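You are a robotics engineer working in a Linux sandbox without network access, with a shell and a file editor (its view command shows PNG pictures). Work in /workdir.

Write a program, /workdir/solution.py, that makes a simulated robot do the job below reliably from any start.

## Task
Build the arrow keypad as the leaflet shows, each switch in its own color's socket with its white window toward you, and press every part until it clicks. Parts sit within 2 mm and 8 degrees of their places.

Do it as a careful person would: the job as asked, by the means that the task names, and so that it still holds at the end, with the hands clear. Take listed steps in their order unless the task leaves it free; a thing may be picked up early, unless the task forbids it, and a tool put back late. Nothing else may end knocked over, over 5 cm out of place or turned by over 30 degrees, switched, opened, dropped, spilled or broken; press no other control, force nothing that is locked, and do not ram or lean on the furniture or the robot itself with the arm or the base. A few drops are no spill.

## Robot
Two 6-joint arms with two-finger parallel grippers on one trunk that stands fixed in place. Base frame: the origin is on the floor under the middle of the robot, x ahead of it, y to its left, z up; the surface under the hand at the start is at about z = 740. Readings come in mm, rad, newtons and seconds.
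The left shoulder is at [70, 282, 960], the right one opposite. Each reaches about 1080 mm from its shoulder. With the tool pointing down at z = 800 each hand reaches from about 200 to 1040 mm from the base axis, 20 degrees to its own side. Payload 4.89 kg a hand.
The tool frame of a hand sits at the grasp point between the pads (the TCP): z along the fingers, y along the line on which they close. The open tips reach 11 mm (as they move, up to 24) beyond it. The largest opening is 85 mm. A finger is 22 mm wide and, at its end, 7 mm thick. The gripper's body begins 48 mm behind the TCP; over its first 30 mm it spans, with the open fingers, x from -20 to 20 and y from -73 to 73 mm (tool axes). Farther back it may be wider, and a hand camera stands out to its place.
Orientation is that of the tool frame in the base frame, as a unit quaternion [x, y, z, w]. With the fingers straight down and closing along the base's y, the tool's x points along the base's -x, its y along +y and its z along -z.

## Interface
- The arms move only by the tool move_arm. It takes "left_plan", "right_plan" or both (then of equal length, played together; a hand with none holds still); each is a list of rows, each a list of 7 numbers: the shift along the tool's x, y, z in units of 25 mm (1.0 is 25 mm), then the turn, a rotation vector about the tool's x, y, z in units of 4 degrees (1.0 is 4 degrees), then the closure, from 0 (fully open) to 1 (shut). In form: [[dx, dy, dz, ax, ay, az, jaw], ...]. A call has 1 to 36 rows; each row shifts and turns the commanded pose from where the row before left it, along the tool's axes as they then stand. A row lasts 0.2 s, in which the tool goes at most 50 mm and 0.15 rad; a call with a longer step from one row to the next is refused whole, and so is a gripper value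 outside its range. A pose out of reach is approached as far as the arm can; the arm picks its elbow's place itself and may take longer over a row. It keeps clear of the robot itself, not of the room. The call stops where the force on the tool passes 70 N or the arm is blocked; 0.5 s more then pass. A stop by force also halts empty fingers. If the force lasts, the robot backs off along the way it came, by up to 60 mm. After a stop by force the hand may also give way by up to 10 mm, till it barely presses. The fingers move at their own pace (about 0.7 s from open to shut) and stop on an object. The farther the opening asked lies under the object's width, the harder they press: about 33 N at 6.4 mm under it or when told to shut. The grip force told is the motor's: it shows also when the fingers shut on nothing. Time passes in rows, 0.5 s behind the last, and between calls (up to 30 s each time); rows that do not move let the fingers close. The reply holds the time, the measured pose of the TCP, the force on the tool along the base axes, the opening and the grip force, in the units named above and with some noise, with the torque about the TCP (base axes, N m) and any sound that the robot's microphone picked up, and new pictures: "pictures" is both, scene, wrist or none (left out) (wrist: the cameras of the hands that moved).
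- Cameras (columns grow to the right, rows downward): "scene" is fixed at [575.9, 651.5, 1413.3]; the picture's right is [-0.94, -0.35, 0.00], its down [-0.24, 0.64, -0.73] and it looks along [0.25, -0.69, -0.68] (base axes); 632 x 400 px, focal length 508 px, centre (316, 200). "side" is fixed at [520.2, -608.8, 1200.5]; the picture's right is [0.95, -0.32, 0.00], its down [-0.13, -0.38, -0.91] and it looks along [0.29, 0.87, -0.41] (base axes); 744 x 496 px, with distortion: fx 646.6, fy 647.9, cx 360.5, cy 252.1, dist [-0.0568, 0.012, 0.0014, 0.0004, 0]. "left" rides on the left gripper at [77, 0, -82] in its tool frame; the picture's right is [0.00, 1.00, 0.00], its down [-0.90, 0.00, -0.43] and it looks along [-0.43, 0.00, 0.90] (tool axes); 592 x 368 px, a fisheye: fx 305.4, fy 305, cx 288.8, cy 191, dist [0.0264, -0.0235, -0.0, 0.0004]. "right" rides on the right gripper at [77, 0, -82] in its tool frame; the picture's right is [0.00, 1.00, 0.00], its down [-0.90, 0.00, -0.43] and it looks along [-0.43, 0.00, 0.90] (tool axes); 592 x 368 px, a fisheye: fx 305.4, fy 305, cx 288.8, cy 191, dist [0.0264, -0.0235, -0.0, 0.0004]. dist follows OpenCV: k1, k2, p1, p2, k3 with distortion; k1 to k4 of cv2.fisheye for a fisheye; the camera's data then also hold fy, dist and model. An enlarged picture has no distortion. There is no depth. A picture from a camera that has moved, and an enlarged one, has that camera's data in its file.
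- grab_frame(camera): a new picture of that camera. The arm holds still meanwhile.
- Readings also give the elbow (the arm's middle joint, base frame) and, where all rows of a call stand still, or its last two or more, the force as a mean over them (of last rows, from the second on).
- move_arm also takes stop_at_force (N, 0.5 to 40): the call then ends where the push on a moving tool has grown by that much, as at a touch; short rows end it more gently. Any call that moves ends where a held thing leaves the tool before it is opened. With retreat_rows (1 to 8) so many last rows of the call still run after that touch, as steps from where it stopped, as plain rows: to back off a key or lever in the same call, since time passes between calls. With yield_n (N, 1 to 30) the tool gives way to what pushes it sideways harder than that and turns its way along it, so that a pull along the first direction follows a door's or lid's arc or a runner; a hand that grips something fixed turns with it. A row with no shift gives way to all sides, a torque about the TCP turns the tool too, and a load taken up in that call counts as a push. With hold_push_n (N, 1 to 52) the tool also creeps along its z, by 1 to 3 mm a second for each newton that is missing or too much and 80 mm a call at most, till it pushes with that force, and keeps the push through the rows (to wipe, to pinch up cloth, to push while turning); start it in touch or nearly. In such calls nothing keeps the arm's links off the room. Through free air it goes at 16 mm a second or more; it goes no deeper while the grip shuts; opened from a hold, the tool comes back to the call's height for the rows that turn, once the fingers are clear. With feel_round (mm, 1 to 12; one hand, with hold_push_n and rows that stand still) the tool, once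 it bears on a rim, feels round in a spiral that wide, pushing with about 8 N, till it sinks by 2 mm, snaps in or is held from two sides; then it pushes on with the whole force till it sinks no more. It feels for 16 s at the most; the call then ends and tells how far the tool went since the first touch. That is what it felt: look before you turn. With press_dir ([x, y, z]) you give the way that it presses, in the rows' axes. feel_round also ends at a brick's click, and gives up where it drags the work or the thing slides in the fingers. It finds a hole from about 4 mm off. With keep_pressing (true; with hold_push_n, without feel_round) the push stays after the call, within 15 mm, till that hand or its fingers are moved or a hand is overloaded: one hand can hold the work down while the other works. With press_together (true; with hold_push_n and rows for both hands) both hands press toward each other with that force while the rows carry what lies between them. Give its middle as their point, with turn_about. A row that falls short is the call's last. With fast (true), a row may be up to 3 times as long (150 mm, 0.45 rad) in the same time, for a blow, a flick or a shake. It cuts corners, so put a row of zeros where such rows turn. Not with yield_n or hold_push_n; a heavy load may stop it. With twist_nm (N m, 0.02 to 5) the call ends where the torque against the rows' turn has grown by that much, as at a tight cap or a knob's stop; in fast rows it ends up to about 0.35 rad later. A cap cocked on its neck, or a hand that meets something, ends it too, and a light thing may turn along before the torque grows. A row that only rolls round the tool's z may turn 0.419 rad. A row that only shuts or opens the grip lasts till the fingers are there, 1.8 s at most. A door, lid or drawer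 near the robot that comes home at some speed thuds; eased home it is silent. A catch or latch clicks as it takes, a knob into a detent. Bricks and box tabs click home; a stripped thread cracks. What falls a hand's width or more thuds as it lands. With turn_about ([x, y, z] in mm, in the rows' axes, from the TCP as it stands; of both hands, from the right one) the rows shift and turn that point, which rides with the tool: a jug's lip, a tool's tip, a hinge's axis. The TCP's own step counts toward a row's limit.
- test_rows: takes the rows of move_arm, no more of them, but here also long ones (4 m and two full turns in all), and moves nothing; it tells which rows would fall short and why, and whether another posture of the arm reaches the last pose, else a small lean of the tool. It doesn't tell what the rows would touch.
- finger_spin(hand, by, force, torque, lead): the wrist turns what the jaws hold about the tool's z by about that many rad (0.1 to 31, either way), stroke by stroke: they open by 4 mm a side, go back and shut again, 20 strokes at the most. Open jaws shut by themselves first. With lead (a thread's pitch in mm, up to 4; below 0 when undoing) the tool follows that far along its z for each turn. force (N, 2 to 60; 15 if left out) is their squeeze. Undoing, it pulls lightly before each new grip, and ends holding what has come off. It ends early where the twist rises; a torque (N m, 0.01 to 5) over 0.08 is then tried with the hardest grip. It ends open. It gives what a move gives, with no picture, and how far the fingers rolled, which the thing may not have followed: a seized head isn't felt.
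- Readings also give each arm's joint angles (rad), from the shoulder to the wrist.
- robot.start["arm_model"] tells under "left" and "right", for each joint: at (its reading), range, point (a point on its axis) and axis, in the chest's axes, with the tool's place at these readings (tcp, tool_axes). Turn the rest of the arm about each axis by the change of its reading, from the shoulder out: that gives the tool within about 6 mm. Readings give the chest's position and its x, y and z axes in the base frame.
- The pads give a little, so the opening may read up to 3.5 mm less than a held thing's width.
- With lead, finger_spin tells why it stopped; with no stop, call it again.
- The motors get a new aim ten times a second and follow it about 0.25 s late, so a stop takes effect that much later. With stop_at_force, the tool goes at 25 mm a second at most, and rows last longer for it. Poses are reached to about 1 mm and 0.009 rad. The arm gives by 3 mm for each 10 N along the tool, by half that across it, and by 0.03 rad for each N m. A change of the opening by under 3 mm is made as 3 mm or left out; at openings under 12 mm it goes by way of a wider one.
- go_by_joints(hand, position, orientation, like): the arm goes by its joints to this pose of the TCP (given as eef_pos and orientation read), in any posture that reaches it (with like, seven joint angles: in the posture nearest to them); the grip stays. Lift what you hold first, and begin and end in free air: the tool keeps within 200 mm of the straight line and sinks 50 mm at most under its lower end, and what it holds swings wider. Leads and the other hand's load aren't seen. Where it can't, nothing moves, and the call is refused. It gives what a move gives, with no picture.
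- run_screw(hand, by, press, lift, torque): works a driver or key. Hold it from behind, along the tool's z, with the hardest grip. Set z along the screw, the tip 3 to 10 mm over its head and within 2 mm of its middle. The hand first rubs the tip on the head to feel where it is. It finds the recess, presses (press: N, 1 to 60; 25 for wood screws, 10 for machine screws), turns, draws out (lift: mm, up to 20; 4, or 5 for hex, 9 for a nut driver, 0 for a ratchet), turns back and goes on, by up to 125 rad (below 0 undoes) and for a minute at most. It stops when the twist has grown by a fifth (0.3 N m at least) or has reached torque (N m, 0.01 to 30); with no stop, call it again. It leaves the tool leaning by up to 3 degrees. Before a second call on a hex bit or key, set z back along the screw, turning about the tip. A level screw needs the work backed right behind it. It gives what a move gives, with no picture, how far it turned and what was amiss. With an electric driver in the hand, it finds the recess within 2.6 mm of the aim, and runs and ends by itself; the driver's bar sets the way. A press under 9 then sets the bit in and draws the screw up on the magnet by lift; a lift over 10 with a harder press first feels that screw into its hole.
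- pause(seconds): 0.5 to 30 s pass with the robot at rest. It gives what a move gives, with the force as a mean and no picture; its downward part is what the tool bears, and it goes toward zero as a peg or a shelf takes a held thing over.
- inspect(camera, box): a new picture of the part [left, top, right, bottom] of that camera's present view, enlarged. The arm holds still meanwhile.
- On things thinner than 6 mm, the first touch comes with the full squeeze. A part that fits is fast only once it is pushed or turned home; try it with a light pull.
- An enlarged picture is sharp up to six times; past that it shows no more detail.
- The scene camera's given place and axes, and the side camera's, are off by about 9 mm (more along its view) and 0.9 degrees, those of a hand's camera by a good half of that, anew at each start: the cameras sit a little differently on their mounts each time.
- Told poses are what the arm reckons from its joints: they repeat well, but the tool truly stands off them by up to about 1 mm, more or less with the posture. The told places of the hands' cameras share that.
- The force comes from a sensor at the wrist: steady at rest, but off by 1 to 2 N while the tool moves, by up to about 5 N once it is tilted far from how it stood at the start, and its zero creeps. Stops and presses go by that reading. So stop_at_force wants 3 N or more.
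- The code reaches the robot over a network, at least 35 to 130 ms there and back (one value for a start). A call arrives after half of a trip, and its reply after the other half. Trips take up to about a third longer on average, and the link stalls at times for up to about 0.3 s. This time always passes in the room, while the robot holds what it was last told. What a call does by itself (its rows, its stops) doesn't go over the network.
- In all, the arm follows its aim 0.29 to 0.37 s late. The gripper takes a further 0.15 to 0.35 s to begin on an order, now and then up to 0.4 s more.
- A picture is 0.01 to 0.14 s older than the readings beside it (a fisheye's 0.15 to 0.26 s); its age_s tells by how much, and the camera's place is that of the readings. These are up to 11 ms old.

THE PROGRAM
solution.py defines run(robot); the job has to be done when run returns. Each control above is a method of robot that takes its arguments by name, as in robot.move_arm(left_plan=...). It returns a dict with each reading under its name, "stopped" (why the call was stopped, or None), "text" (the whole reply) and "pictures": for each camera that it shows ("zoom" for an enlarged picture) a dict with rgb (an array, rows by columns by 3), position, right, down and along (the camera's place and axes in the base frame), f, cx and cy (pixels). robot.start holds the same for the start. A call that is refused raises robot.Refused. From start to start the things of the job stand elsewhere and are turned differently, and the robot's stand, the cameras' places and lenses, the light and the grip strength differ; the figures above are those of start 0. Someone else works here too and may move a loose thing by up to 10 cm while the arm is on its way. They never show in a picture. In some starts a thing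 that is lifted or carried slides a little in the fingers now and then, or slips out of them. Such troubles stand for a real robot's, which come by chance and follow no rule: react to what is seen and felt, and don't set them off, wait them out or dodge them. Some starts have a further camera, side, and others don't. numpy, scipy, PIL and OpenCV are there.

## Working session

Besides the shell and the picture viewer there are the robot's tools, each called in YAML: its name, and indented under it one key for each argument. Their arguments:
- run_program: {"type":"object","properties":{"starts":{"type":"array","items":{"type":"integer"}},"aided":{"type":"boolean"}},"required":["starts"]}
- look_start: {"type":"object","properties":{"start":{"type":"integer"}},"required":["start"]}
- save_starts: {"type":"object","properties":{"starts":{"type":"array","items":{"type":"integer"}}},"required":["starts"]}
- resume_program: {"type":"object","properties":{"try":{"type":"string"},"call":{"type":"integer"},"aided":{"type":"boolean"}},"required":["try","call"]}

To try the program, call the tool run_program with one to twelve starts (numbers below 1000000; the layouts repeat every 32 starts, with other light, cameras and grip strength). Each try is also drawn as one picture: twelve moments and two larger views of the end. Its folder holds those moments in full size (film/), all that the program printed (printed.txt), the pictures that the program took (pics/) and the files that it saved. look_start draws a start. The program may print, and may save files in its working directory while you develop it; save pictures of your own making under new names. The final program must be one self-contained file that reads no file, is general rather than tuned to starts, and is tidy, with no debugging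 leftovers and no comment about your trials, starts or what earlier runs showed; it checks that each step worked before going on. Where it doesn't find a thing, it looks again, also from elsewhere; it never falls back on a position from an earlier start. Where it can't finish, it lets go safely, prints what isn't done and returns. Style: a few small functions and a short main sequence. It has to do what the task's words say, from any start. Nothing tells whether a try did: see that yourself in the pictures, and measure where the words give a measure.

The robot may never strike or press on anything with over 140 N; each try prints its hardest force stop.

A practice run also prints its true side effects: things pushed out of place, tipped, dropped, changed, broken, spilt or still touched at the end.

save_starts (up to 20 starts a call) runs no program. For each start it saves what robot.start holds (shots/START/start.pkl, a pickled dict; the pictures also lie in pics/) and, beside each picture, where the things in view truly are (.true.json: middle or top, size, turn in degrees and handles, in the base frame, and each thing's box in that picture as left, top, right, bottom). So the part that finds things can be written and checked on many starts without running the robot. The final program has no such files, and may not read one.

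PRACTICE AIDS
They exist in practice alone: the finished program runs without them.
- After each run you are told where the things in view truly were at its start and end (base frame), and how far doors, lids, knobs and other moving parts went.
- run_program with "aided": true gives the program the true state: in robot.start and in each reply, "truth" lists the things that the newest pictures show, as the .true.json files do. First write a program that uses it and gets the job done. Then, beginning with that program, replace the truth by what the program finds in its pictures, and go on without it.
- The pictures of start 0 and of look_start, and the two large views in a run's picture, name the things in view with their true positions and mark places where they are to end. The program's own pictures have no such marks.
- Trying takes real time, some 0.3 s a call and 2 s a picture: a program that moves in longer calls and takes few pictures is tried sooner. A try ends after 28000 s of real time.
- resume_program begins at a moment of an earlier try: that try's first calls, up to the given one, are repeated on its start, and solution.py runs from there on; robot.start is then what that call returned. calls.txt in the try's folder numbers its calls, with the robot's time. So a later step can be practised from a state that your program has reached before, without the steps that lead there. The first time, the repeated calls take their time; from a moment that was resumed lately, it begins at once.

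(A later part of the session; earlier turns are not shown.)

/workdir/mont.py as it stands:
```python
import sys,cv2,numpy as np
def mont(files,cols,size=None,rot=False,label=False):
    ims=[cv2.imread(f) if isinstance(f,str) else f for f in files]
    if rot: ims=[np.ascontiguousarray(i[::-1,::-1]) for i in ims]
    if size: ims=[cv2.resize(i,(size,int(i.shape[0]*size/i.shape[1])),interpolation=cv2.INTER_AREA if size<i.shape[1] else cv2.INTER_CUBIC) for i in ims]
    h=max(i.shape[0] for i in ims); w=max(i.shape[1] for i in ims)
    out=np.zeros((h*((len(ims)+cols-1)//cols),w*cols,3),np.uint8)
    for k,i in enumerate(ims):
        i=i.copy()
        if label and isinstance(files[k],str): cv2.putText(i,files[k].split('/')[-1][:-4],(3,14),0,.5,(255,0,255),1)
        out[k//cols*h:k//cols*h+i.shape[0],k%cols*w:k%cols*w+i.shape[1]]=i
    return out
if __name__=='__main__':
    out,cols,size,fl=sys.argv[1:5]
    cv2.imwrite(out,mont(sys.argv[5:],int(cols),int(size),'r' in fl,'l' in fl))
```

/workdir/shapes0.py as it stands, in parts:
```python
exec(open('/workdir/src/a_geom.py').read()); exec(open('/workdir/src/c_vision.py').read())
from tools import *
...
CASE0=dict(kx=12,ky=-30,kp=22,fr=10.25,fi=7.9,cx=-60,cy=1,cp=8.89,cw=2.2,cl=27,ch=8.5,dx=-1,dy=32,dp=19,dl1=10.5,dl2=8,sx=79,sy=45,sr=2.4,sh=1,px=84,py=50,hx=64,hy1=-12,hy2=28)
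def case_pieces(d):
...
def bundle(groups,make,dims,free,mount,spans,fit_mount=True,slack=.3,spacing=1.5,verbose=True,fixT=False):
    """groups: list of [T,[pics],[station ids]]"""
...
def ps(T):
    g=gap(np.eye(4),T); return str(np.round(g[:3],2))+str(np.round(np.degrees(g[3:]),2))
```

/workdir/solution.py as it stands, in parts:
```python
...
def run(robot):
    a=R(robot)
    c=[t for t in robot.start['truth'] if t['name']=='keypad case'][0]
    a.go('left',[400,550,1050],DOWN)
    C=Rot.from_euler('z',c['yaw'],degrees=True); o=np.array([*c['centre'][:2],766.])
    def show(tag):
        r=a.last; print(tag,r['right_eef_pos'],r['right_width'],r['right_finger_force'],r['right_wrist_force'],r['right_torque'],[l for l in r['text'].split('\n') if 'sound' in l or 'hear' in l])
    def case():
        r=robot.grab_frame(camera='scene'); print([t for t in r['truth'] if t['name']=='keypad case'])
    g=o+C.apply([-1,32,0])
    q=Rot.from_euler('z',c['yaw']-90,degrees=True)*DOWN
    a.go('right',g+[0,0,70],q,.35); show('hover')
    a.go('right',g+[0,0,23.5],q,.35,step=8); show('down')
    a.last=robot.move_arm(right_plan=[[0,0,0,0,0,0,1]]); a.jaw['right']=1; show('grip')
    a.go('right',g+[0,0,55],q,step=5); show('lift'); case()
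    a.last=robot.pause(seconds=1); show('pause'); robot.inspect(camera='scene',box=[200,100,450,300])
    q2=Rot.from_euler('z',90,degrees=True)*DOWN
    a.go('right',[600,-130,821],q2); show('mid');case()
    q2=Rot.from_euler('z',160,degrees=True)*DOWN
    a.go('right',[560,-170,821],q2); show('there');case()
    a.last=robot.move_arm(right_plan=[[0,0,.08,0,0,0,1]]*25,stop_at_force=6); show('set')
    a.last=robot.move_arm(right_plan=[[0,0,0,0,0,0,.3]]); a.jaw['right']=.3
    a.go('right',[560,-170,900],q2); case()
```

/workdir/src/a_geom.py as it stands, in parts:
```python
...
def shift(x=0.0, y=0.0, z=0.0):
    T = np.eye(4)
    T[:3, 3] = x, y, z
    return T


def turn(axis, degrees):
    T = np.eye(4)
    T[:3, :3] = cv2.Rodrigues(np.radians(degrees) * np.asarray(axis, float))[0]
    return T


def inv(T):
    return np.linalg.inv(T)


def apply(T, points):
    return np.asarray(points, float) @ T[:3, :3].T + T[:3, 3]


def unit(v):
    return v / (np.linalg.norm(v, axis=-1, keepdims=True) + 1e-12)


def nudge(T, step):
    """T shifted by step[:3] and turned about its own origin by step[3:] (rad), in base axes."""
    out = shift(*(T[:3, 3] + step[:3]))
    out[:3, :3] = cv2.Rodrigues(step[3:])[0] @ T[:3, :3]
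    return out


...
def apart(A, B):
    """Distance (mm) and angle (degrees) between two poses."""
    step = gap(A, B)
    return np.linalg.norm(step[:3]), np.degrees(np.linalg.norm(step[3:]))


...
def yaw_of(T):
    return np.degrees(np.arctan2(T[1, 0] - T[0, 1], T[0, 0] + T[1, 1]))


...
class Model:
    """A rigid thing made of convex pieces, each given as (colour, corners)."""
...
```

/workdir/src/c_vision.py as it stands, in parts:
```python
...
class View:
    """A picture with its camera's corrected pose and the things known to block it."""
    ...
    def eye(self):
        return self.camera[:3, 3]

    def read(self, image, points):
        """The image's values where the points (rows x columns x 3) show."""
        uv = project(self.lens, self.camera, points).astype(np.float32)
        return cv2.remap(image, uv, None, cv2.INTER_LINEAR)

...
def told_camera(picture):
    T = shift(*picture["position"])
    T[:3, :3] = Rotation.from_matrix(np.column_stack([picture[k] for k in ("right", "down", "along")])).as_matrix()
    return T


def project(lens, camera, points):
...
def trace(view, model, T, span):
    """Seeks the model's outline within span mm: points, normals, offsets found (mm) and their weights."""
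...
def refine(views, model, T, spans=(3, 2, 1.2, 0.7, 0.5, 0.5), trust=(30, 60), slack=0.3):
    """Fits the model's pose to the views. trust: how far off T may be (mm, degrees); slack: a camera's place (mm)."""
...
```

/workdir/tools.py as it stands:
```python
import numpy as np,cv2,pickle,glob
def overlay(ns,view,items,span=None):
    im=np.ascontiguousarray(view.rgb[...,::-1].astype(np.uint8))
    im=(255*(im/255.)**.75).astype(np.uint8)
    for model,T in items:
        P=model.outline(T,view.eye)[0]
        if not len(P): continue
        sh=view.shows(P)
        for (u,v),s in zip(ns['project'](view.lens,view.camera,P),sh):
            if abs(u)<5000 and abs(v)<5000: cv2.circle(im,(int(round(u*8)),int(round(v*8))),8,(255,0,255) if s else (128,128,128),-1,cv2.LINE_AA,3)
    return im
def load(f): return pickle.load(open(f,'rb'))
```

View /workdir/v/a.png

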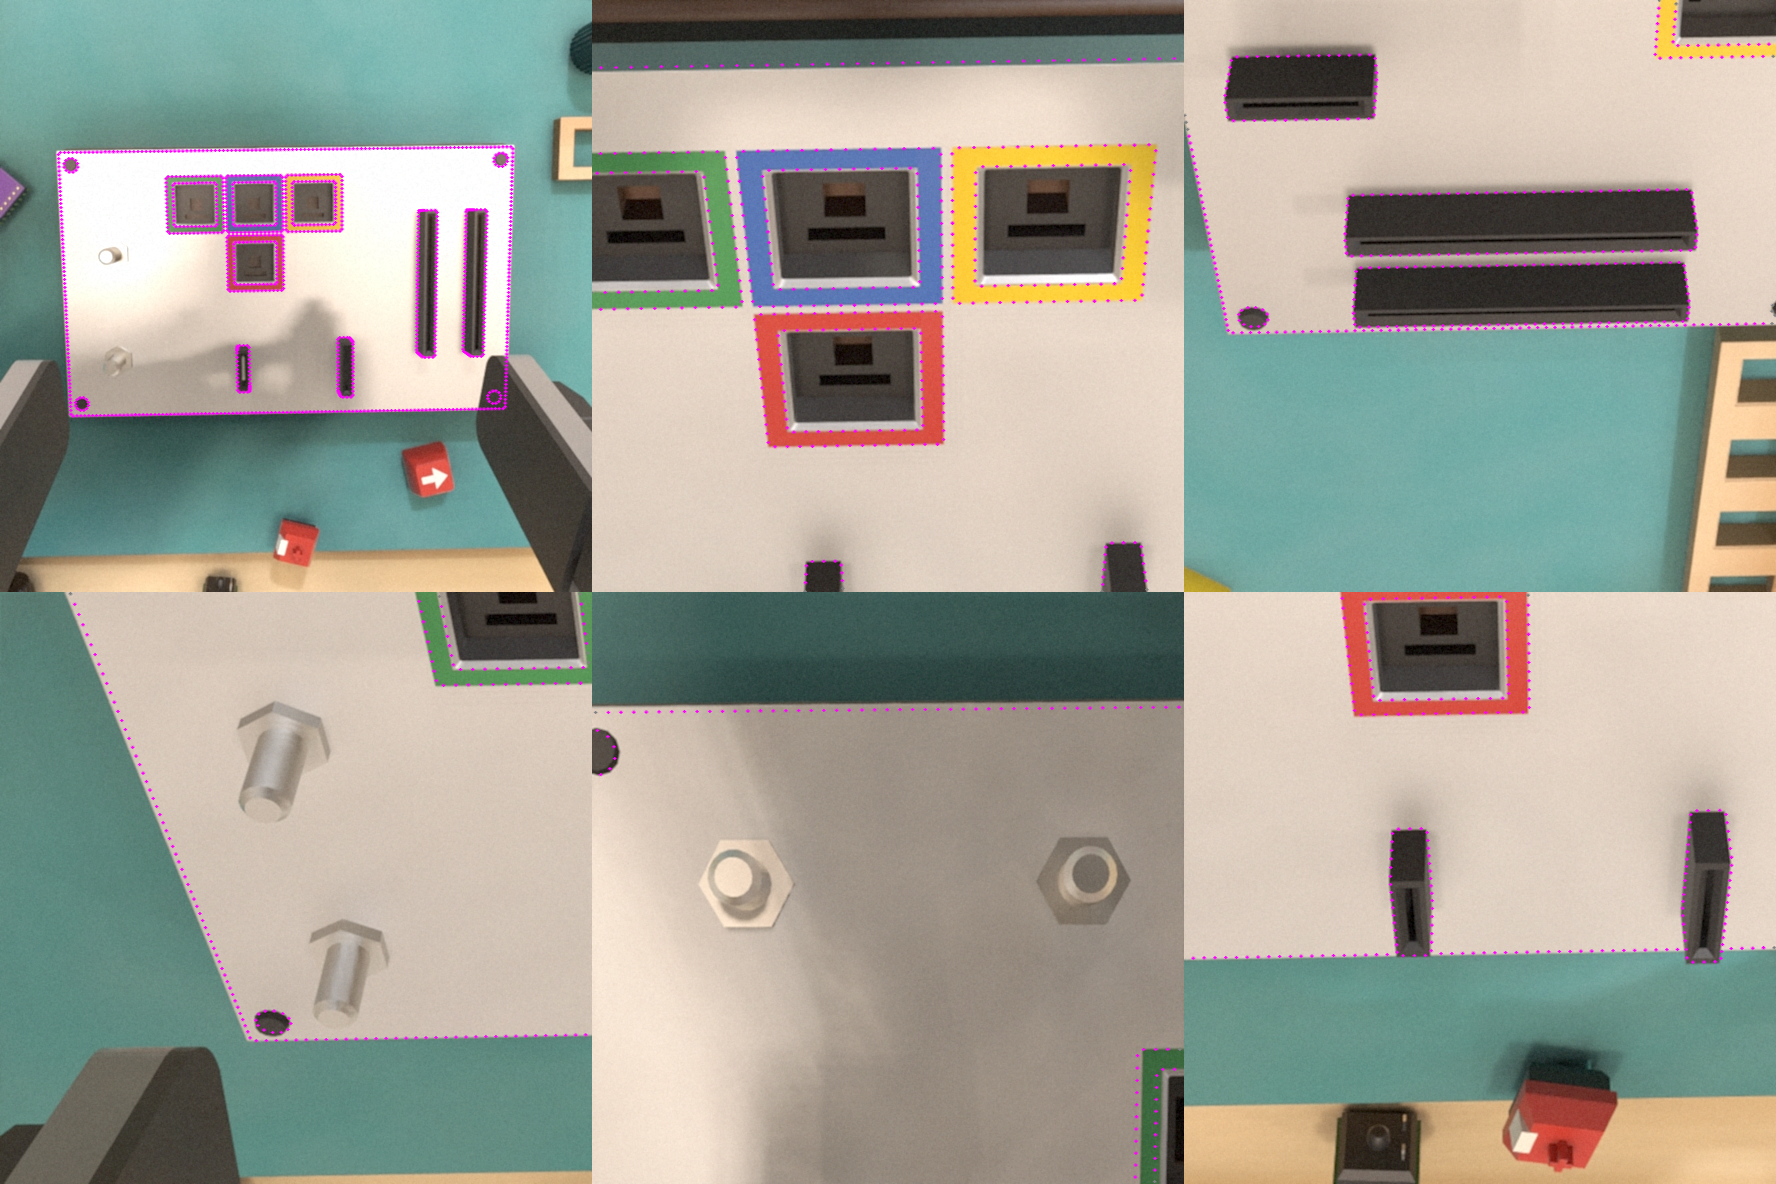

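```bash
cd /workdir; export OMP_NUM_THREADS=1 OPENBLAS_NUM_THREADS=1; cat > m_case2.py <<'E'
from shapes0 import *
d='runs/007_start0/'
dims,M,S,T0=load('case_fit.pkl')
dims=dict(CASE0,fr=10.4,fi=8,cy=0,cl=26.8,dx=-2,dy=31,dp=19.0,dl1=10.3,dl2=7.75,sr=2.5,sh=.8)
m=Model(case_pieces(dims),1.5)
# free single-picture fits: residual as a function of the focal length
for fs in (.98,.99,1,1.01,1.02):
    res=[]
    for i in range(8):
        p=dict(load(f'{d}case{i}.pkl')); p['f']*=fs
        v=View(p,M); T,ok=refine([v],m,T0,(3,2,1.2,.7,.5,.5),slack=1e-3)
        pts,n,o,w=trace(v,m,T,.5); res.append(np.median(abs(o[w>.5])))
    print(fs,np.round(res,3),np.mean(res).round(4))
for i in range(8):
    out=''
    for nm in ('case','keys'):
        p=load(f'{d}{nm}{i}.pkl'); v=View(p,M); T,ok=refine([v],m,T0,(3,2,1.2,.7,.5,.5),slack=1e-3)
        out+=' %s %s'%(nm,ps(T@shift(12,-22,0)@turn(Z,90)))
    print(i,out, np.round(Rotation.from_quat(p['q']).inv().apply(p['position']-p['tcp']),1))
E
python3 m_case2.py
```

```text
0.98 [0.123 0.102 0.09  0.145 0.126 0.089 0.172 0.134] 0.1226
0.99 [0.122 0.106 0.093 0.142 0.112 0.084 0.163 0.135] 0.1196
1 [0.121 0.108 0.095 0.148 0.101 0.086 0.17  0.138] 0.1209
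1.01 [0.122 0.112 0.097 0.152 0.106 0.114 0.184 0.153] 0.1299
1.02 [0.12  0.119 0.096 0.163 0.114 0.134 0.195 0.155] 0.1372
0  case [732.85  16.13 769.98][ 0.03 -0.28  0.12] keys [732.96  16.25 770.9 ][-0.67  0.23  0.09] [ 76.   -2.4 -81.9]
1  case [731.3   16.6  770.29][-0.01  0.09  0.09] keys [731.99  16.37 770.87][-0.07  0.    0.02] [ 76.8  -2.1 -81.6]
2  case [733.99  15.96 770.75][-0.09 -0.18  0.1 ] keys [733.99  16.13 771.54][-0.07  0.02  0.11] [ 79.2  -0.9 -81.3]
3  case [733.35  15.6  770.14][-0.01  0.29  0.04] keys [733.39  15.25 770.56][-0.15  0.    0.09] [ 79.3  -0.9 -82.2]
4  case [733.41  16.4  769.97][-0.28 -0.14  0.15] keys [733.6   16.67 770.85][-0.04 -0.08  0.1 ] [ 74.7   1.  -81.8]
5  case [733.34  16.81 770.39][-0.21  0.14  0.06] keys [733.46  17.03 770.77][-0.03 -0.03  0.1 ] [ 74.5   0.8 -80.8]
6  case [733.73  16.29 770.25][-0.2  -0.03  0.22] keys [733.78  16.55 770.68][-0.06 -0.04  0.14] [ 76.4   2.2 -80.8]
7  case [733.74  16.51 770.01][-0.17  0.12  0.15] keys [734.03  16.65 771.02][ 0.03 -0.08  0.11] [ 76.2   2.2 -81.7]
```

```bash
cd /workdir; export OMP_NUM_THREADS=1 OPENBLAS_NUM_THREADS=1; cat >> tools.py <<'E'
from scipy.spatial.transform import Rotation as _R
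def loadp(f):
    p=load(f); C=np.column_stack([p[k] for k in ('right','down','along')])
    R=C@np.column_stack([[0,1,0],[-.9028,0,-.4301],[-.4301,0,.9028]]).T
    p['told']=p['position']; p['position']=p['tcp']+R@[77,0,-82]; p['R']=_R.from_matrix(R).as_matrix()
    return p
E
cat > m_case.py <<'E'
from shapes0 import *
d='runs/007_start0/'
pics=[];ids=[]
for i in range(8):
    for n in ('case','keys','hdr','dsp','knb'):
        pics.append(loadp(f'{d}{n}{i}.pkl')); ids.append(i)
    p=pics[-1]; print(np.round(p['told']-p['position'],1),np.round(np.degrees((Rotation.from_quat(p['q']).inv()*Rotation.from_matrix(p['R'])).as_rotvec()),2))
_,M,S,T=load('case_fit.pkl')
dims=dict(CASE0,fr=10.4,fi=8,cy=0,cl=26.8,dx=-2,dy=31,dp=19.0,dl1=10.3,dl2=7.75,sr=2.5,sh=.8)
g=[[T,pics[::5],ids[::5]]]
dims,M,S=bundle(g,case_pieces,dims,[],M,(4,3,2,1))
print(ps(M),ps(g[0][0]))
g=[[g[0][0],pics,ids]]
free=[k for k in CASE0 if k[0] not in 'ph']
dims,M,S=bundle(g,case_pieces,dims,free,M,(1.2,.7,.5,.5))
print(ps(M),ps(g[0][0])); print({k:round(float(v),2) for k,v in dims.items()}); print({k:np.round(v,2) for k,v in S.items()})
pickle.dump((dims,M,S,g[0][0]),open('case_fit2.pkl','wb'))
m=Model(case_pieces(dims),1.5)
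for k in (0,1,5,6,10,11,15,16):
    v=View(pics[k],M); T=shift(*S[ids[k]])@g[0][0]; pts,n,o,w=trace(v,m,T,.5); uv=project(v.lens,v.camera,pts); n2=unit(project(v.lens,v.camera,pts+n)-uv); px=np.linalg.norm(pts-v.eye,axis=1)/v.lens['f']
    ok=w>.5; A=np.c_[n2,np.ones(len(o)),((uv-296)*n2).sum(1)/296][ok]; print(k,'px fit du dv grow scale',np.round(np.linalg.lstsq(A,(o/px)[ok],rcond=None)[0],2),'px/mm %.1f'%(1/px.mean()), v.lens['box'],v.lens['cx'],v.lens['f'])
E
python3 m_case.py
```

```text
[ 0.9 -2.4 -0.3] [-0.05  0.01  0.07]
[ 0.6 -2.5 -0.2] [ 0.07 -0.07  0.1 ]
[ 1.1 -2.  -0.2] [ 0.14 -0.05  0.07]
[ 1.  -2.3 -0.4] [0.02 0.01 0.11]
[ 0.9 -2.4 -0.5] [ 0.01 -0.07  0.07]
[ 0.8 -2.7 -0.6] [ 0.01  0.02 -0.03]
[ 0.5 -2.3 -0.9] [-0.02 -0.08  0.  ]
[ 0.8 -2.3 -0.3] [-0.08 -0.03  0.07]
4 med res 0.300 n 5748 ok 0.85
3 med res 0.299 n 5760 ok 0.93
2 med res 0.288 n 5760 ok 0.90
1 med res 0.263 n 5760 ok 0.87
[-3.5   8.6  -2.05][1.54 0.65 0.19] [754.3   30.58 769.5 ][ -0.16   0.11 -89.51]
1.2 med res 0.124 n 12044 ok 0.91
0.7 med res 0.084 n 11910 ok 0.89
0.5 med res 0.082 n 11929 ok 0.88
0.5 med res 0.081 n 11927 ok 0.88
[-2.88  6.01 -0.13][0.85 0.5  0.54] [754.56  30.66 769.86][-1.10e-01 -3.00e-02 -8.99e+01]
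{'kx': 11.97, 'ky': -29.93, 'kp': 21.93, 'fr': 10.38, 'fi': 7.96, 'cx': -59.79, 'cy': -0.04, 'cp': 8.87, 'cw': 2.18, 'cl': 26.71, 'ch': 8.42, 'dx': -1.98, 'dy': 30.89, 'dp': 18.96, 'dl1': 10.22, 'dl2': 7.7, 'sx': 78.79, 'sy': 44.85, 'sr': 2.58, 'sh': 0.23, 'px': 84.0, 'py': 50.0, 'hx': 64.0, 'hy1': -12.0, 'hy2': 28.0}
{0: array([-0.33, -0.09, -0.4 ]), 1: array([0.07, 0.01, 0.1 ]), 2: array([ 0.21,  0.2 , -0.33]), 3: array([-0.09, -0.15, -0.06]), 4: array([-0.01, -0.04, -0.06]), 5: array([0.01, 0.15, 0.25]), 6: array([ 0.1 , -0.04,  0.57]), 7: array([ 0.05, -0.04, -0.07])}
0 px fit du dv grow scale [-0.27 -0.4  -0.56 -0.24] px/mm 2.6 [167, 66, 437, 336] 262.6 574.4
1 px fit du dv grow scale [ 0.21 -0.08  0.25  0.06] px/mm 8.2 [241, 123, 341, 223] 282.8 1764.4
5 px fit du dv grow scale [ 0.6  -2.34 -0.43  0.63] px/mm 2.9 [157, 56, 427, 326] 287.9 582.2
6 px fit du dv grow scale [ 0.2   0.28 -0.17 -0.12] px/mm 9.1 [230, 119, 330, 219] 348.9 1759.7
10 px fit du dv grow scale [-0.65 -0.19 -0.5   0.59] px/mm 2.7 [155, 58, 425, 328] 292.7 583.5
11 px fit du dv grow scale [ 0.06  1.35 -0.14  1.46] px/mm 8.4 [269, 132, 369, 232] 115.6 1750.4
15 px fit du dv grow scale [-0.03 -0.44 -0.54 -0.22] px/mm 2.7 [155, 59, 425, 329] 292.8 582.9
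16 px fit du dv grow scale [-0.05  0.2  -0.12  0.03] px/mm 8.6 [269, 135, 369, 235] 115.7 1752.8
```

```bash
cd /workdir; cat > src/d_hand.py <<'E'
# ---------------------------------------------------------------- the arms

DOWN = turn(Y, 180)
CAMERA = shift(77, 0, -82) @ turn(Y, -25.47) @ turn(Z, 90)
UPPER_ARM, FOREARM, SIDE_STEP, WRIST_LINK, TOOL_LENGTH = 425, 392, 134, 100, 242


def tip_of(opening):
    """How far the fingertips reach beyond the TCP."""
    return 24.2 - (opening - 9) ** 2 / 430


class Hand:
    """One arm: its reach, its moves and its camera."""

    def __init__(self, robot, side):
        self.robot, self.side, self.reply = robot, side, robot.start
        self.shoulder = np.add(robot.start["chest position"], robot.start["arm_model"][side]["point"][0])
        self.aim, self.jaw, self.mount = self.pose, 0.0, np.eye(4)

    @property
    def pose(self):
        T = shift(*self.reply[self.side + "_eef_pos"])
        T[:3, :3] = Rotation.from_quat(self.reply[self.side + "_orientation"]).as_matrix()
        return T

    @property
    def opening(self):
        return self.reply[self.side + "_width"]

    def wrist(self, place, direction):
        """For a TCP place and tool direction: the wrist's frame at zero roll, and the arm plane's normal."""
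        centre = place - TOOL_LENGTH * direction
        out = centre - self.shoulder
        side_step = SIDE_STEP * np.sign(self.shoulder[1])
        heading = np.arctan2(out[1], out[0]) + np.arcsin(np.clip(side_step / np.hypot(*out[:2]), -1, 1))
        normal = np.array([-np.sin(heading), np.cos(heading), 0])
        back = unit(np.cross(normal, direction))
        T = shift(*centre)
        T[:3, :3] = np.column_stack([back, np.cross(direction, back), direction])
        return T, normal

    def roll(self, T):
        """The last joint's angle in degrees."""
        return yaw_of(inv(self.wrist(T[:3, 3], T[:3, 2])[0]) @ T)

    def stretch(self, T):
        """The arm's length in use as a share of the whole; over 1 where a joint would near its end."""
        wrist, normal = self.wrist(T[:3, 3], T[:3, 2])
        if abs(yaw_of(inv(wrist) @ T)) > 169 or abs(normal @ T[:3, 2]) > 0.86:
            return 2.0
        out = apply(wrist, WRIST_LINK * X) - self.shoulder
        length = np.linalg.norm(out - normal * (out @ normal))
        return length / (UPPER_ARM + FOREARM - 8) if length > 200 else 2.0

    def path(self, start, goal, step=45.0):
        """Poses, one a row, along a straight line, rolling the way that the last joint allows."""
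        rolls = self.roll(start), self.roll(goal)
        turning = abs(rolls[1] - rolls[0]) + np.degrees(np.arccos(min(start[:3, 2] @ goal[:3, 2], 1)))
        count = int(max(apart(start, goal)[0] / step, turning / 7)) + 1
        while True:
            poses = []
            for s in np.linspace(0, 1, count + 1):
                between = (1 - s) * start + s * goal
                wrist = self.wrist(between[:3, 3], unit(between[:3, 2]))[0]
                poses.append(wrist @ shift(z=TOOL_LENGTH) @ turn(Z, (1 - s) * rolls[0] + s * rolls[1]))
            if max(apart(a, b)[1] for a, b in zip(poses, poses[1:])) < 8.3:
                return poses[1:]
            count += 1

    def play(self, poses, **options):
        """Runs the poses as rows. Returns whether all of them ran."""
        for first in range(0, len(poses), 36):
            chunk = [self.aim] + poses[first:first + 36]
            steps = [gap(np.eye(4), inv(a) @ b) for a, b in zip(chunk, chunk[1:])]
            rows = [[*(s[:3] / 25).tolist(), *(np.degrees(s[3:]) / 4).tolist(), self.jaw] for s in steps]
            self.reply = self.robot.move_arm(**{self.side + "_plan": rows}, **options)
            if self.reply["stopped"] or apart(self.pose, chunk[-1])[0] > 15:
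                self.aim = self.pose
                return False
            self.aim = nudge(chunk[-1], 0.15 * gap(chunk[-1], self.pose))
        return True

    def move(self, *goals, step=45.0, rest=0, **options):
        poses = [self.aim]
        for goal in goals:
            poses += self.path(poses[-1], goal, step)
        return self.play(poses[1:] + poses[-1:] * rest, **options)

    def open_to(self, opening):
        """Sets the opening that the next rows ask for."""
        self.jaw = float(np.clip(1 - opening / 85.2, 0, 1))

    def picture(self, point=None, radius=0):
        """The camera's whole picture, or an enlarged one of radius mm around point, with the tool's pose then."""
        if point is None:
            picture = self.robot.grab_frame(camera=self.side)["pictures"][self.side]
        else:
            lens, camera = self.robot.start["pictures"][self.side], self.pose @ CAMERA @ self.mount
            size = np.array(lens["rgb"].shape[1::-1])
            half = np.clip(lens["f"] * radius / np.linalg.norm(point - camera[:3, 3]), 50, size[1] / 2)
            middle = np.clip(project(lens, camera, np.asarray(point, float)), half, size - half)
            box = np.r_[middle - half, middle + half].round().astype(int).tolist()
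            picture = self.robot.inspect(camera=self.side, box=box)["pictures"]["zoom"]
        tool = told_camera(picture) @ inv(CAMERA)
        tool[:3, 3] = self.pose[:3, 3]
        return picture, tool


E
cat > collect.py <<'E'
for f in ('a_geom','c_vision','d_hand'): exec(open(f'/workdir/src/{f}.py').read())
import pickle
def run(robot):
    H={s:Hand(robot,s) for s in ('left','right')}
    truth={}
    for t in robot.start['truth']: truth[t['name'],tuple(t['centre'])]=t
    def keep(h,name,P,r,t=None):
        p,tool=h.picture(P,r); p=dict(p); p['tool']=tool; p['told']=p['position']; p['position']=(tool@CAMERA)[:3,3]; p['width']=h.opening; p['truth']=t; p['side']=h.side
        pickle.dump(p,open(name+'.pkl','wb'))
    def lookpose(P,dist,yaw,pitch):
        R=turn(Z,yaw)@turn(Y,pitch)@DOWN; C=R@CAMERA
        return shift(*(P-dist*C[:3,2]-C[:3,3]))@R
    c=[t for t in truth.values() if t['name']=='keypad case'][0]
    for side,other in (('left','right'),('right','left')):
        h=H[side]; o=H[other]; sg=1 if side=='left' else -1
        o.move(shift(380,-560*sg,1050)@DOWN)
        P=np.array([*c['centre'][:2],770.])
        for i,(yaw,pitch) in enumerate(((0,10),(0,-25),(90,5),(90,-20),(-90,5),(-90,-20),(130*-sg,5))):
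            T=lookpose(P,190,yaw,pitch)
            if h.stretch(T)>.99: print('skip',side,i); continue
            ok=h.move(T,rest=3); print(side,i,ok,np.round(gap(T,h.pose)[:3],1),round(h.roll(T)),np.degrees(h.reply[side+'_joint angles'][6]).round())
            keep(h,f'{side}_case{i}',P,80,c)
        h.move(shift(P[0]-230,100*sg,900)@turn(Z,90*-sg)@DOWN)
        for w in (85.2,45,26,16):
            h.open_to(w); h.play([h.aim]*8)
            keep(h,f'{side}_fing{int(w)}',apply(h.pose,(0,0,10)),w/2+18)
        h.open_to(85.2)
        for k,t in enumerate(truth.values()):
            if not any(n in t['name'] for n in ('switch','keycap','knob','module')): continue
            P=np.array(t['centre'])
            if (P[1]>c['centre'][1])!=(sg>0): continue
            n=0
            for yaw,pitch in ((60,-15),(-60,-15),(0,15),(0,-30),(0,-10),(30,-25),(-30,-25)):
                T=lookpose(P,165,yaw,pitch)
                if h.stretch(T)>.99 or n>=4: continue
                h.move(T,rest=3); keep(h,f"part_{t['name'].replace(' ','-')}_{k}_{n}",P,32 if 'module' in t['name'] else 20,t); n+=1
E
echo "exec(open('/workdir/collect.py').read())" > solution.py
```

```text
(no output)
```

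run_program:
  starts: [0,28,11,17]
  aided: true

```text
start 0: the program ran to its end; ended at 281 s after 142 calls; force stops 0; side effects: none; picture: runs/010_start0/film.png
truly, at the start (base frame, mm): keypad case middle [755.0, 30.0, 766.0], turned -90.0 degrees; purple controller module middle [730.0, -95.0, 757.0], turned -132.0 degrees; display module middle [811.0, -145.0, 756.0], turned -95.0 degrees; blue key switch middle [781.0, 268.0, 749.0], turned 90.0 degrees; red key switch middle [864.0, 33.0, 759.0], turned -15.0 degrees; yellow key switch middle [584.0, 136.0, 749.0], turned 109.0 degrees; green key switch middle [896.0, 0.0, 748.0], turned -5.0 degrees; blue keycap middle [618.0, 150.0, 748.0], turned -153.0 degrees; red keycap middle [836.0, 89.0, 756.0], turned 13.0 degrees; yellow keycap middle [834.0, 237.0, 756.0], turned -49.0 degrees; green keycap middle [754.0, 305.0, 746.0], turned -61.0 degrees; knurled knob middle [666.0, 153.0, 758.0], turned 173.0 degrees; knurled knob middle [894.0, -92.0, 750.0], turned -88.0 degrees; blue usb lead middle [690.0, 390.0, 743.0]; blue usb plug middle [792.0, 358.0, 745.0], turned -90.0 degrees; blue usb plug middle [792.0, 422.0, 745.0], turned -90.0 degrees
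truly, at the end (base frame, mm): keypad case middle [755.0, 30.0, 766.0], turned -90.0 degrees; purple controller module middle [730.0, -95.0, 757.0], turned -132.0 degrees; display module middle [811.0, -145.0, 756.0], turned -95.0 degrees; blue key switch middle [781.0, 268.0, 749.0], turned 90.0 degrees; red key switch middle [864.0, 33.0, 759.0], turned -15.0 degrees; yellow key switch middle [584.0, 136.0, 749.0], turned 109.0 degrees; green key switch middle [896.0, 0.0, 748.0], turned -5.0 degrees; blue keycap middle [618.0, 150.0, 748.0], turned -153.0 degrees; red keycap middle [836.0, 89.0, 756.0], turned 13.0 degrees; yellow keycap middle [834.0, 237.0, 756.0], turned -49.0 degrees; green keycap middle [754.0, 305.0, 746.0], turned -61.0 degrees; knurled knob middle [666.0, 153.0, 758.0], turned 173.0 degrees; knurled knob middle [894.0, -92.0, 750.0], turned -88.0 degrees; green memory card middle [811.0, -242.0, 781.0], turned 180.0 degrees; keypad leaflet middle [1027.0, 26.0, 873.0], turned -91.0 degrees; yellow clock card middle [779.0, -242.0, 781.0], turned 180.0 degrees
left 0 True [-0.1 -0.2  0.3] -18 18.0
left 1 True [0.3 0.  0.4] -22 22.0
left 2 True [ 0.7  0.3 -0.6] -108 108.0
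left 3 True [-0.1  0.1  0.2] -119 119.0
left 4 True [-0.4  0.3  0.2] 69 -69.0
left 5 True [ 0.1 -0.1  0.4] 78 -78.0
left 6 True [-0.2  0.2 -0.1] 109 -109.0
right 0 True [-0.  -0.1 -0.7] 22 22.0
right 1 True [0.6 0.1 0.2] 26 26.0
right 2 True [-0.6 -0.  -0.5] -65 -65.0
right 3 True [ 0.1 -0.1  0.9] -74 -73.0
right 4 True [-0.4 -0.1 -0.3] 112 112.0
skip right 5
right 6 True [ 0.   0.2 -0.2] -105 -105.0

start 28: the program ran to its end; ended at 292 s after 145 calls; force stops 0; side effects: none; picture: runs/010_start28/film.png
truly, at the start (base frame, mm): keypad case middle [605.0, -20.0, 766.0], turned -90.0 degrees; purple controller module middle [628.0, -197.0, 757.0], turned -111.0 degrees; display module middle [505.0, -70.0, 756.0], turned 82.0 degrees; blue key switch middle [736.0, -151.0, 748.0], turned -40.0 degrees; red key switch middle [565.0, 282.0, 749.0], turned 114.0 degrees; yellow key switch middle [577.0, 167.0, 759.0], turned 15.0 degrees; green key switch middle [393.0, 166.0, 749.0], turned -129.0 degrees; blue keycap middle [691.0, 58.0, 756.0], turned -127.0 degrees; red keycap middle [582.0, 115.0, 756.0], turned 100.0 degrees; yellow keycap middle [717.0, 189.0, 756.0], turned -89.0 degrees; green keycap middle [576.0, -148.0, 756.0], turned -148.0 degrees; knurled knob middle [699.0, -155.0, 758.0], turned -84.0 degrees; knurled knob middle [533.0, -155.0, 758.0], turned 18.0 degrees; blue serial card middle [533.0, -292.0, 781.0], turned 180.0 degrees; red processor card middle [565.0, -292.0, 781.0], turned 180.0 degrees; blue usb plug middle [642.0, 372.0, 745.0], turned -90.0 degrees
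truly, at the end (base frame, mm): keypad case middle [605.0, -20.0, 766.0], turned -90.0 degrees; purple controller module middle [628.0, -197.0, 757.0], turned -111.0 degrees; display module middle [505.0, -70.0, 756.0], turned 82.0 degrees; blue key switch middle [736.0, -151.0, 748.0], turned -40.0 degrees; red key switch middle [565.0, 282.0, 749.0], turned 114.0 degrees; yellow key switch middle [666.0, 123.0, 758.0], turned 78.0 degrees; green key switch middle [393.0, 166.0, 749.0], turned -129.0 degrees; blue keycap middle [691.0, 58.0, 756.0], turned -127.0 degrees; red keycap middle [582.0, 115.0, 756.0], turned 100.0 degrees; yellow keycap middle [717.0, 189.0, 756.0], turned -89.0 degrees; green keycap middle [576.0, -148.0, 756.0], turned -148.0 degrees; knurled knob middle [699.0, -155.0, 758.0], turned -84.0 degrees; knurled knob middle [533.0, -155.0, 758.0], turned 18.0 degrees; blue serial card middle [533.0, -292.0, 781.0], turned 180.0 degrees; red processor card middle [565.0, -292.0, 781.0], turned 180.0 degrees; white video card middle [597.0, -292.0, 781.0], turned 180.0 degrees
left 0 True [0.3 0.  0.4] -26 26.0
left 1 True [ 0.4  0.3 -0.1] -32 32.0
left 2 True [-0.1 -0.2 -0. ] -116 116.0
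left 3 True [ 0.  -0.2  0.7] -127 127.0
left 4 True [ 0.3 -0.1  0.4] 60 -60.0
left 5 True [0.4 0.1 0.3] 71 -70.0
left 6 True [ 0.2  0.4 -0. ] 100 -100.0
right 0 True [-0.5 -0.4 -0.8] 23 23.0
right 1 True [ 0.  -0.2 -1. ] 29 29.0
right 2 True [ 0.1 -0.4 -0.5] -63 -63.0
right 3 True [-0.3  0.  -0.5] -74 -74.0
right 4 True [ 0.1  0.  -0.5] 113 113.0
right 5 True [ 0.2  0.4 -0.6] 125 125.0
right 6 True [ 0.1 -0.2 -0.8] -103 -103.0

start 11: the program ran to its end; ended at 282 s after 137 calls; force stops 0; side effects: none; picture: runs/010_start11/film.png
truly, at the start (base frame, mm): keypad case middle [705.0, -220.0, 766.0], turned -90.0 degrees; purple controller module middle [641.0, -388.0, 757.0], turned 41.0 degrees; display module middle [819.0, -408.0, 751.0], turned 18.0 degrees; blue key switch middle [575.0, -81.0, 748.0], turned 82.0 degrees; red key switch middle [804.0, -118.0, 759.0], turned -31.0 degrees; yellow key switch middle [508.0, -230.0, 749.0], turned 33.0 degrees; green key switch middle [631.0, -61.0, 759.0], turned -22.0 degrees; blue keycap middle [781.0, -40.0, 756.0], turned 45.0 degrees; red keycap middle [818.0, -302.0, 756.0], turned -77.0 degrees; yellow keycap middle [772.0, 13.0, 746.0], turned -166.0 degrees; green keycap middle [634.0, 63.0, 746.0], turned -168.0 degrees; knurled knob middle [606.0, -219.0, 758.0], turned -42.0 degrees; knurled knob middle [516.0, -275.0, 748.0], turned 65.0 degrees; blue serial card middle [633.0, -492.0, 781.0], turned 180.0 degrees; red processor card middle [665.0, -492.0, 781.0], turned 180.0 degrees; white video card middle [697.0, -492.0, 781.0], turned 180.0 degrees
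truly, at the end (base frame, mm): keypad case middle [705.0, -220.0, 766.0], turned -90.0 degrees; purple controller module middle [641.0, -388.0, 757.0], turned 41.0 degrees; display module middle [819.0, -408.0, 751.0], turned 18.0 degrees; blue key switch middle [575.0, -81.0, 748.0], turned 82.0 degrees; red key switch middle [804.0, -118.0, 759.0], turned -31.0 degrees; yellow key switch middle [508.0, -230.0, 749.0], turned 33.0 degrees; green key switch middle [631.0, -61.0, 759.0], turned -22.0 degrees; blue keycap middle [701.0, -70.0, 756.0], turned 59.0 degrees; red keycap middle [818.0, -302.0, 756.0], turned -77.0 degrees; yellow keycap middle [772.0, 13.0, 746.0], turned -166.0 degrees; green keycap middle [634.0, 63.0, 746.0], turned -168.0 degrees; knurled knob middle [606.0, -219.0, 758.0], turned -42.0 degrees; knurled knob middle [516.0, -275.0, 748.0], turned 65.0 degrees; teal kit board middle [705.0, -220.0, 748.0], turned -90.0 degrees; blue serial card middle [633.0, -492.0, 781.0], turned 180.0 degrees; red processor card middle [665.0, -492.0, 781.0], turned 180.0 degrees
skip left 0
left 1 True [-0.6  0.  -0.5] -40 40.0
left 2 True [0.1 0.1 0.5] -125 125.0
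skip left 3
skip left 4
left 5 True [ 0.4 -0.1  0.4] 59 -59.0
skip left 6
right 0 True [-0.1 -0.8 -0.8] 5 6.0
right 1 True [ 0.  -0.9 -0.7] 7 6.0
right 2 True [ 0.2 -0.5 -1. ] -82 -82.0
right 3 True [ 0.2  0.3 -0.2] -95 -95.0
right 4 True [ 0.1 -0.6 -0.6] 94 94.0
right 5 True [ 0.7 -0.5 -0.9] 106 107.0
right 6 True [ 0.2 -0.4 -0.5] -123 -122.0

start 17: the program ran to its end; ended at 292 s after 145 calls; force stops 0; side effects: none; picture: runs/010_start17/film.png
truly, at the start (base frame, mm): keypad case middle [679.0, 22.0, 766.0], turned -92.0 degrees; purple controller module middle [804.0, -60.0, 757.0], turned -99.0 degrees; display module middle [577.0, 63.0, 751.0], turned -24.0 degrees; blue key switch middle [766.0, 119.0, 759.0], turned 65.0 degrees; red key switch middle [573.0, 289.0, 748.0], turned -1.0 degrees; yellow key switch middle [463.0, 2.0, 749.0], turned 138.0 degrees; green key switch middle [707.0, 190.0, 759.0], turned 123.0 degrees; blue keycap middle [611.0, 185.0, 756.0], turned 163.0 degrees; red keycap middle [553.0, 198.0, 746.0], turned 63.0 degrees; yellow keycap middle [525.0, 60.0, 746.0], turned -15.0 degrees; green keycap middle [821.0, 5.0, 756.0], turned 177.0 degrees; knurled knob middle [570.0, -5.0, 748.0], turned 8.0 degrees; knurled knob middle [743.0, -98.0, 758.0], turned 180.0 degrees; blue serial card middle [633.0, -192.0, 781.0], turned 180.0 degrees; red processor card middle [665.0, -192.0, 781.0], turned 180.0 degrees; white video card middle [697.0, -192.0, 781.0], turned 180.0 degrees
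truly, at the end (base frame, mm): keypad case middle [679.0, 22.0, 766.0], turned -92.0 degrees; purple controller module middle [804.0, -60.0, 757.0], turned -99.0 degrees; display module middle [577.0, 63.0, 751.0], turned -24.0 degrees; blue key switch middle [766.0, 119.0, 759.0], turned 65.0 degrees; red key switch middle [573.0, 289.0, 748.0], turned -1.0 degrees; yellow key switch middle [463.0, 2.0, 749.0], turned 138.0 degrees; green key switch middle [707.0, 190.0, 759.0], turned 123.0 degrees; blue keycap middle [611.0, 185.0, 756.0], turned 163.0 degrees; red keycap middle [553.0, 198.0, 746.0], turned 63.0 degrees; yellow keycap middle [525.0, 60.0, 746.0], turned -15.0 degrees; green keycap middle [821.0, 5.0, 756.0], turned 177.0 degrees; knurled knob middle [570.0, -5.0, 748.0], turned 8.0 degrees; knurled knob middle [743.0, -98.0, 758.0], turned 180.0 degrees; yellow clock card middle [729.0, -192.0, 781.0], turned 180.0 degrees; white video card middle [697.0, -192.0, 781.0], turned 180.0 degrees; green memory card middle [761.0, -192.0, 781.0], turned 180.0 degrees
left 0 True [0.6 0.2 0. ] -20 20.0
left 1 True [ 0.5 -0.7  0.2] -25 25.0
left 2 True [ 0.2  0.2 -0.3] -111 110.0
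left 3 True [0.4 0.1 0.1] -122 122.0
left 4 True [0.5 0.  0.2] 66 -66.0
left 5 True [ 0.4 -0.1  0.8] 76 -76.0
left 6 True [ 0.4 -0.4  0.8] 106 -106.0
right 0 True [ 0.2 -0.4 -1.9] 23 23.0
right 1 True [ 0.1 -0.5 -0.6] 29 28.0
right 2 True [ 0.3 -0.  -0.8] -63 -63.0
right 3 True [ 0.1  0.  -0.8] -72 -72.0
right 4 True [-0.5 -0.2 -0.6] 114 114.0
right 5 True [ 0.1 -0.3 -0.4] 125 124.0
right 6 True [-0.1 -0.3 -0.9] -103 -103.0
```

```bash
cd /workdir; ls runs; cat runs/010*/printed.txt | head -20
```

```text
003_start0
004_start0
005_start4
006_start0
007_start0
008_start0
009_start5
010_start0
010_start11
010_start17
010_start28
left 0 True [-0.1 -0.2  0.3] -18 18.0
left 1 True [0.3 0.  0.4] -22 22.0
left 2 True [ 0.7  0.3 -0.6] -108 108.0
left 3 True [-0.1  0.1  0.2] -119 119.0
left 4 True [-0.4  0.3  0.2] 69 -69.0
left 5 True [ 0.1 -0.1  0.4] 78 -78.0
left 6 True [-0.2  0.2 -0.1] 109 -109.0
right 0 True [-0.  -0.1 -0.7] 22 22.0
right 1 True [0.6 0.1 0.2] 26 26.0
right 2 True [-0.6 -0.  -0.5] -65 -65.0
right 3 True [ 0.1 -0.1  0.9] -74 -73.0
right 4 True [-0.4 -0.1 -0.3] 112 112.0
skip right 5
right 6 True [ 0.   0.2 -0.2] -105 -105.0
skip left 0
left 1 True [-0.6  0.  -0.5] -40 40.0
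left 2 True [0.1 0.1 0.5] -125 125.0
skip left 3
skip left 4
left 5 True [ 0.4 -0.1  0.4] 59 -59.0
```

```bash
cd /workdir; export OMP_NUM_THREADS=1 OPENBLAS_NUM_THREADS=1; cat > m_case.py <<'E'
from shapes0 import *
exec(open('src/d_hand.py').read())
D0=dict(CASE0,fr=10.4,fi=8,cy=0,cl=26.8,dx=-2,dy=31,dp=19.0,dl1=10.3,dl2=7.75,sr=2.5,sh=.8)
out={}
for s in (0,28,11,17):
  for side in ('left','right'):
    pics=[load(f) for f in sorted(glob.glob(f'runs/010_start{s}/{side}_case?.pkl'))]
    t=pics[0]['truth']; g=[[shift(*t['centre'][:2],770)@turn(Z,t['yaw']),pics,list(range(len(pics)))]]
    dims,M,S=bundle(g,case_pieces,D0,[],np.eye(4),(8,6,4,3,2,1.2,.7,.5,.5),verbose=False)
    print(s,side,ps(M),ps(g[0][0]),'shift',np.round(np.std(list(S.values()),0),2))
    out[s,side]=M
    if side=='right':
        dims,M2,S=bundle(g,case_pieces,D0,[k for k in CASE0 if k[0] not in 'ph'],M,(.5,.5))
        print({k:round(float(v),2) for k,v in dims.items() if k[0] not in 'ph'})
pickle.dump(out,open('mounts.pkl','wb'))
E
python3 m_case.py; python3 mont.py v/a.png 4 400 - $(python3 -c "
from tools import *
for s,h in ((0,'left'),(28,'right')):
  for w in (85,45,26,16):
    p=load(f'runs/010_start{s}/{h}_fing{w}.pkl'); f=f'v/f{s}{w}.png'; cv2.imwrite(f,p['rgb'][...,::-1]); print(f)
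")
```

```text
0 left [ 3.84 -1.36  9.47][-0.65 -0.28  0.27] [754.99  30.14 769.77][-1.300e-01  6.000e-02 -9.001e+01] shift [0.05 0.09 0.08]
0 right [-3.18  6.19 -1.12][0.89 0.6  0.27] [754.51  30.49 769.84][-2.300e-01 -5.000e-02 -8.964e+01] shift [0.11 0.08 0.19]
0.5 med res 0.059 n 4237 ok 0.89
0.5 med res 0.056 n 4198 ok 0.90
{'kx': 12.07, 'ky': -30.08, 'kp': 22.06, 'fr': 10.34, 'fi': 8.16, 'cx': -59.88, 'cy': -0.01, 'cp': 8.91, 'cw': 2.14, 'cl': 26.69, 'ch': 8.59, 'dx': -1.89, 'dy': 31.03, 'dp': 19.01, 'dl1': 10.19, 'dl2': 7.66, 'sx': 79.13, 'sy': 45.04, 'sr': 2.53, 'sh': 0.41}
28 left [3.3  0.28 7.39][-0.23 -0.29 -0.05] [605.34 -20.24 770.01][-1.200e-01 -2.000e-02 -8.998e+01] shift [0.06 0.08 0.13]
28 right [ 1.75  2.99 -4.41][-0.08 -0.2   0.12] [604.88 -20.24 769.73][ -0.21   0.   -89.8 ] shift [0.18 0.12 0.12]
0.5 med res 0.059 n 4971 ok 0.91
0.5 med res 0.055 n 4923 ok 0.92
{'kx': 12.05, 'ky': -30.06, 'kp': 22.05, 'fr': 10.32, 'fi': 8.16, 'cx': -59.92, 'cy': -0.01, 'cp': 8.91, 'cw': 2.13, 'cl': 26.69, 'ch': 8.45, 'dx': -1.94, 'dy': 31.05, 'dp': 19.0, 'dl1': 10.18, 'dl2': 7.63, 'sx': 79.06, 'sy': 45.02, 'sr': 2.49, 'sh': 0.46}
11 left [ 1.91 -0.6  -6.42][ 0.32  0.42 -0.33] [ 705.12 -219.7   769.07][ -0.13   0.12 -89.72] shift [0.06 0.07 0.06]
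11 right [-2.6   0.56 10.1 ][ 0.15 -0.08 -0.04] [ 704.05 -220.03  769.62][ -0.23   0.17 -89.91] shift [0.08 0.09 0.13]
0.5 med res 0.055 n 4816 ok 0.93
0.5 med res 0.054 n 4782 ok 0.94
{'kx': 12.07, 'ky': -30.05, 'kp': 22.04, 'fr': 10.37, 'fi': 8.03, 'cx': -59.91, 'cy': -0.01, 'cp': 8.91, 'cw': 2.17, 'cl': 26.75, 'ch': 8.53, 'dx': -1.92, 'dy': 31.05, 'dp': 19.0, 'dl1': 10.23, 'dl2': 7.69, 'sx': 79.05, 'sy': 45.03, 'sr': 2.52, 'sh': 0.63}
17 left [-2.28 -0.32 -8.33][-0.08 -0.32  0.06] [678.49  22.69 769.18][ 4.000e-02  2.900e-01 -9.218e+01] shift [0.21 0.23 0.14]
17 right [-2.52 -6.77 -3.39][-0.47 -0.06  0.62] [679.13  22.06 770.44][-9.000e-02  9.000e-02 -9.194e+01] shift [0.05 0.11 0.14]
0.5 med res 0.057 n 4916 ok 0.96
0.5 med res 0.055 n 4754 ok 0.96
{'kx': 12.04, 'ky': -30.03, 'kp': 22.01, 'fr': 10.41, 'fi': 7.42, 'cx': -59.96, 'cy': 0.01, 'cp': 8.92, 'cw': 2.19, 'cl': 26.8, 'ch': 8.57, 'dx': -1.95, 'dy': 31.06, 'dp': 19.01, 'dl1': 10.27, 'dl2': 7.72, 'sx': 79.05, 'sy': 45.01, 'sr': 2.57, 'sh': 0.67}
```

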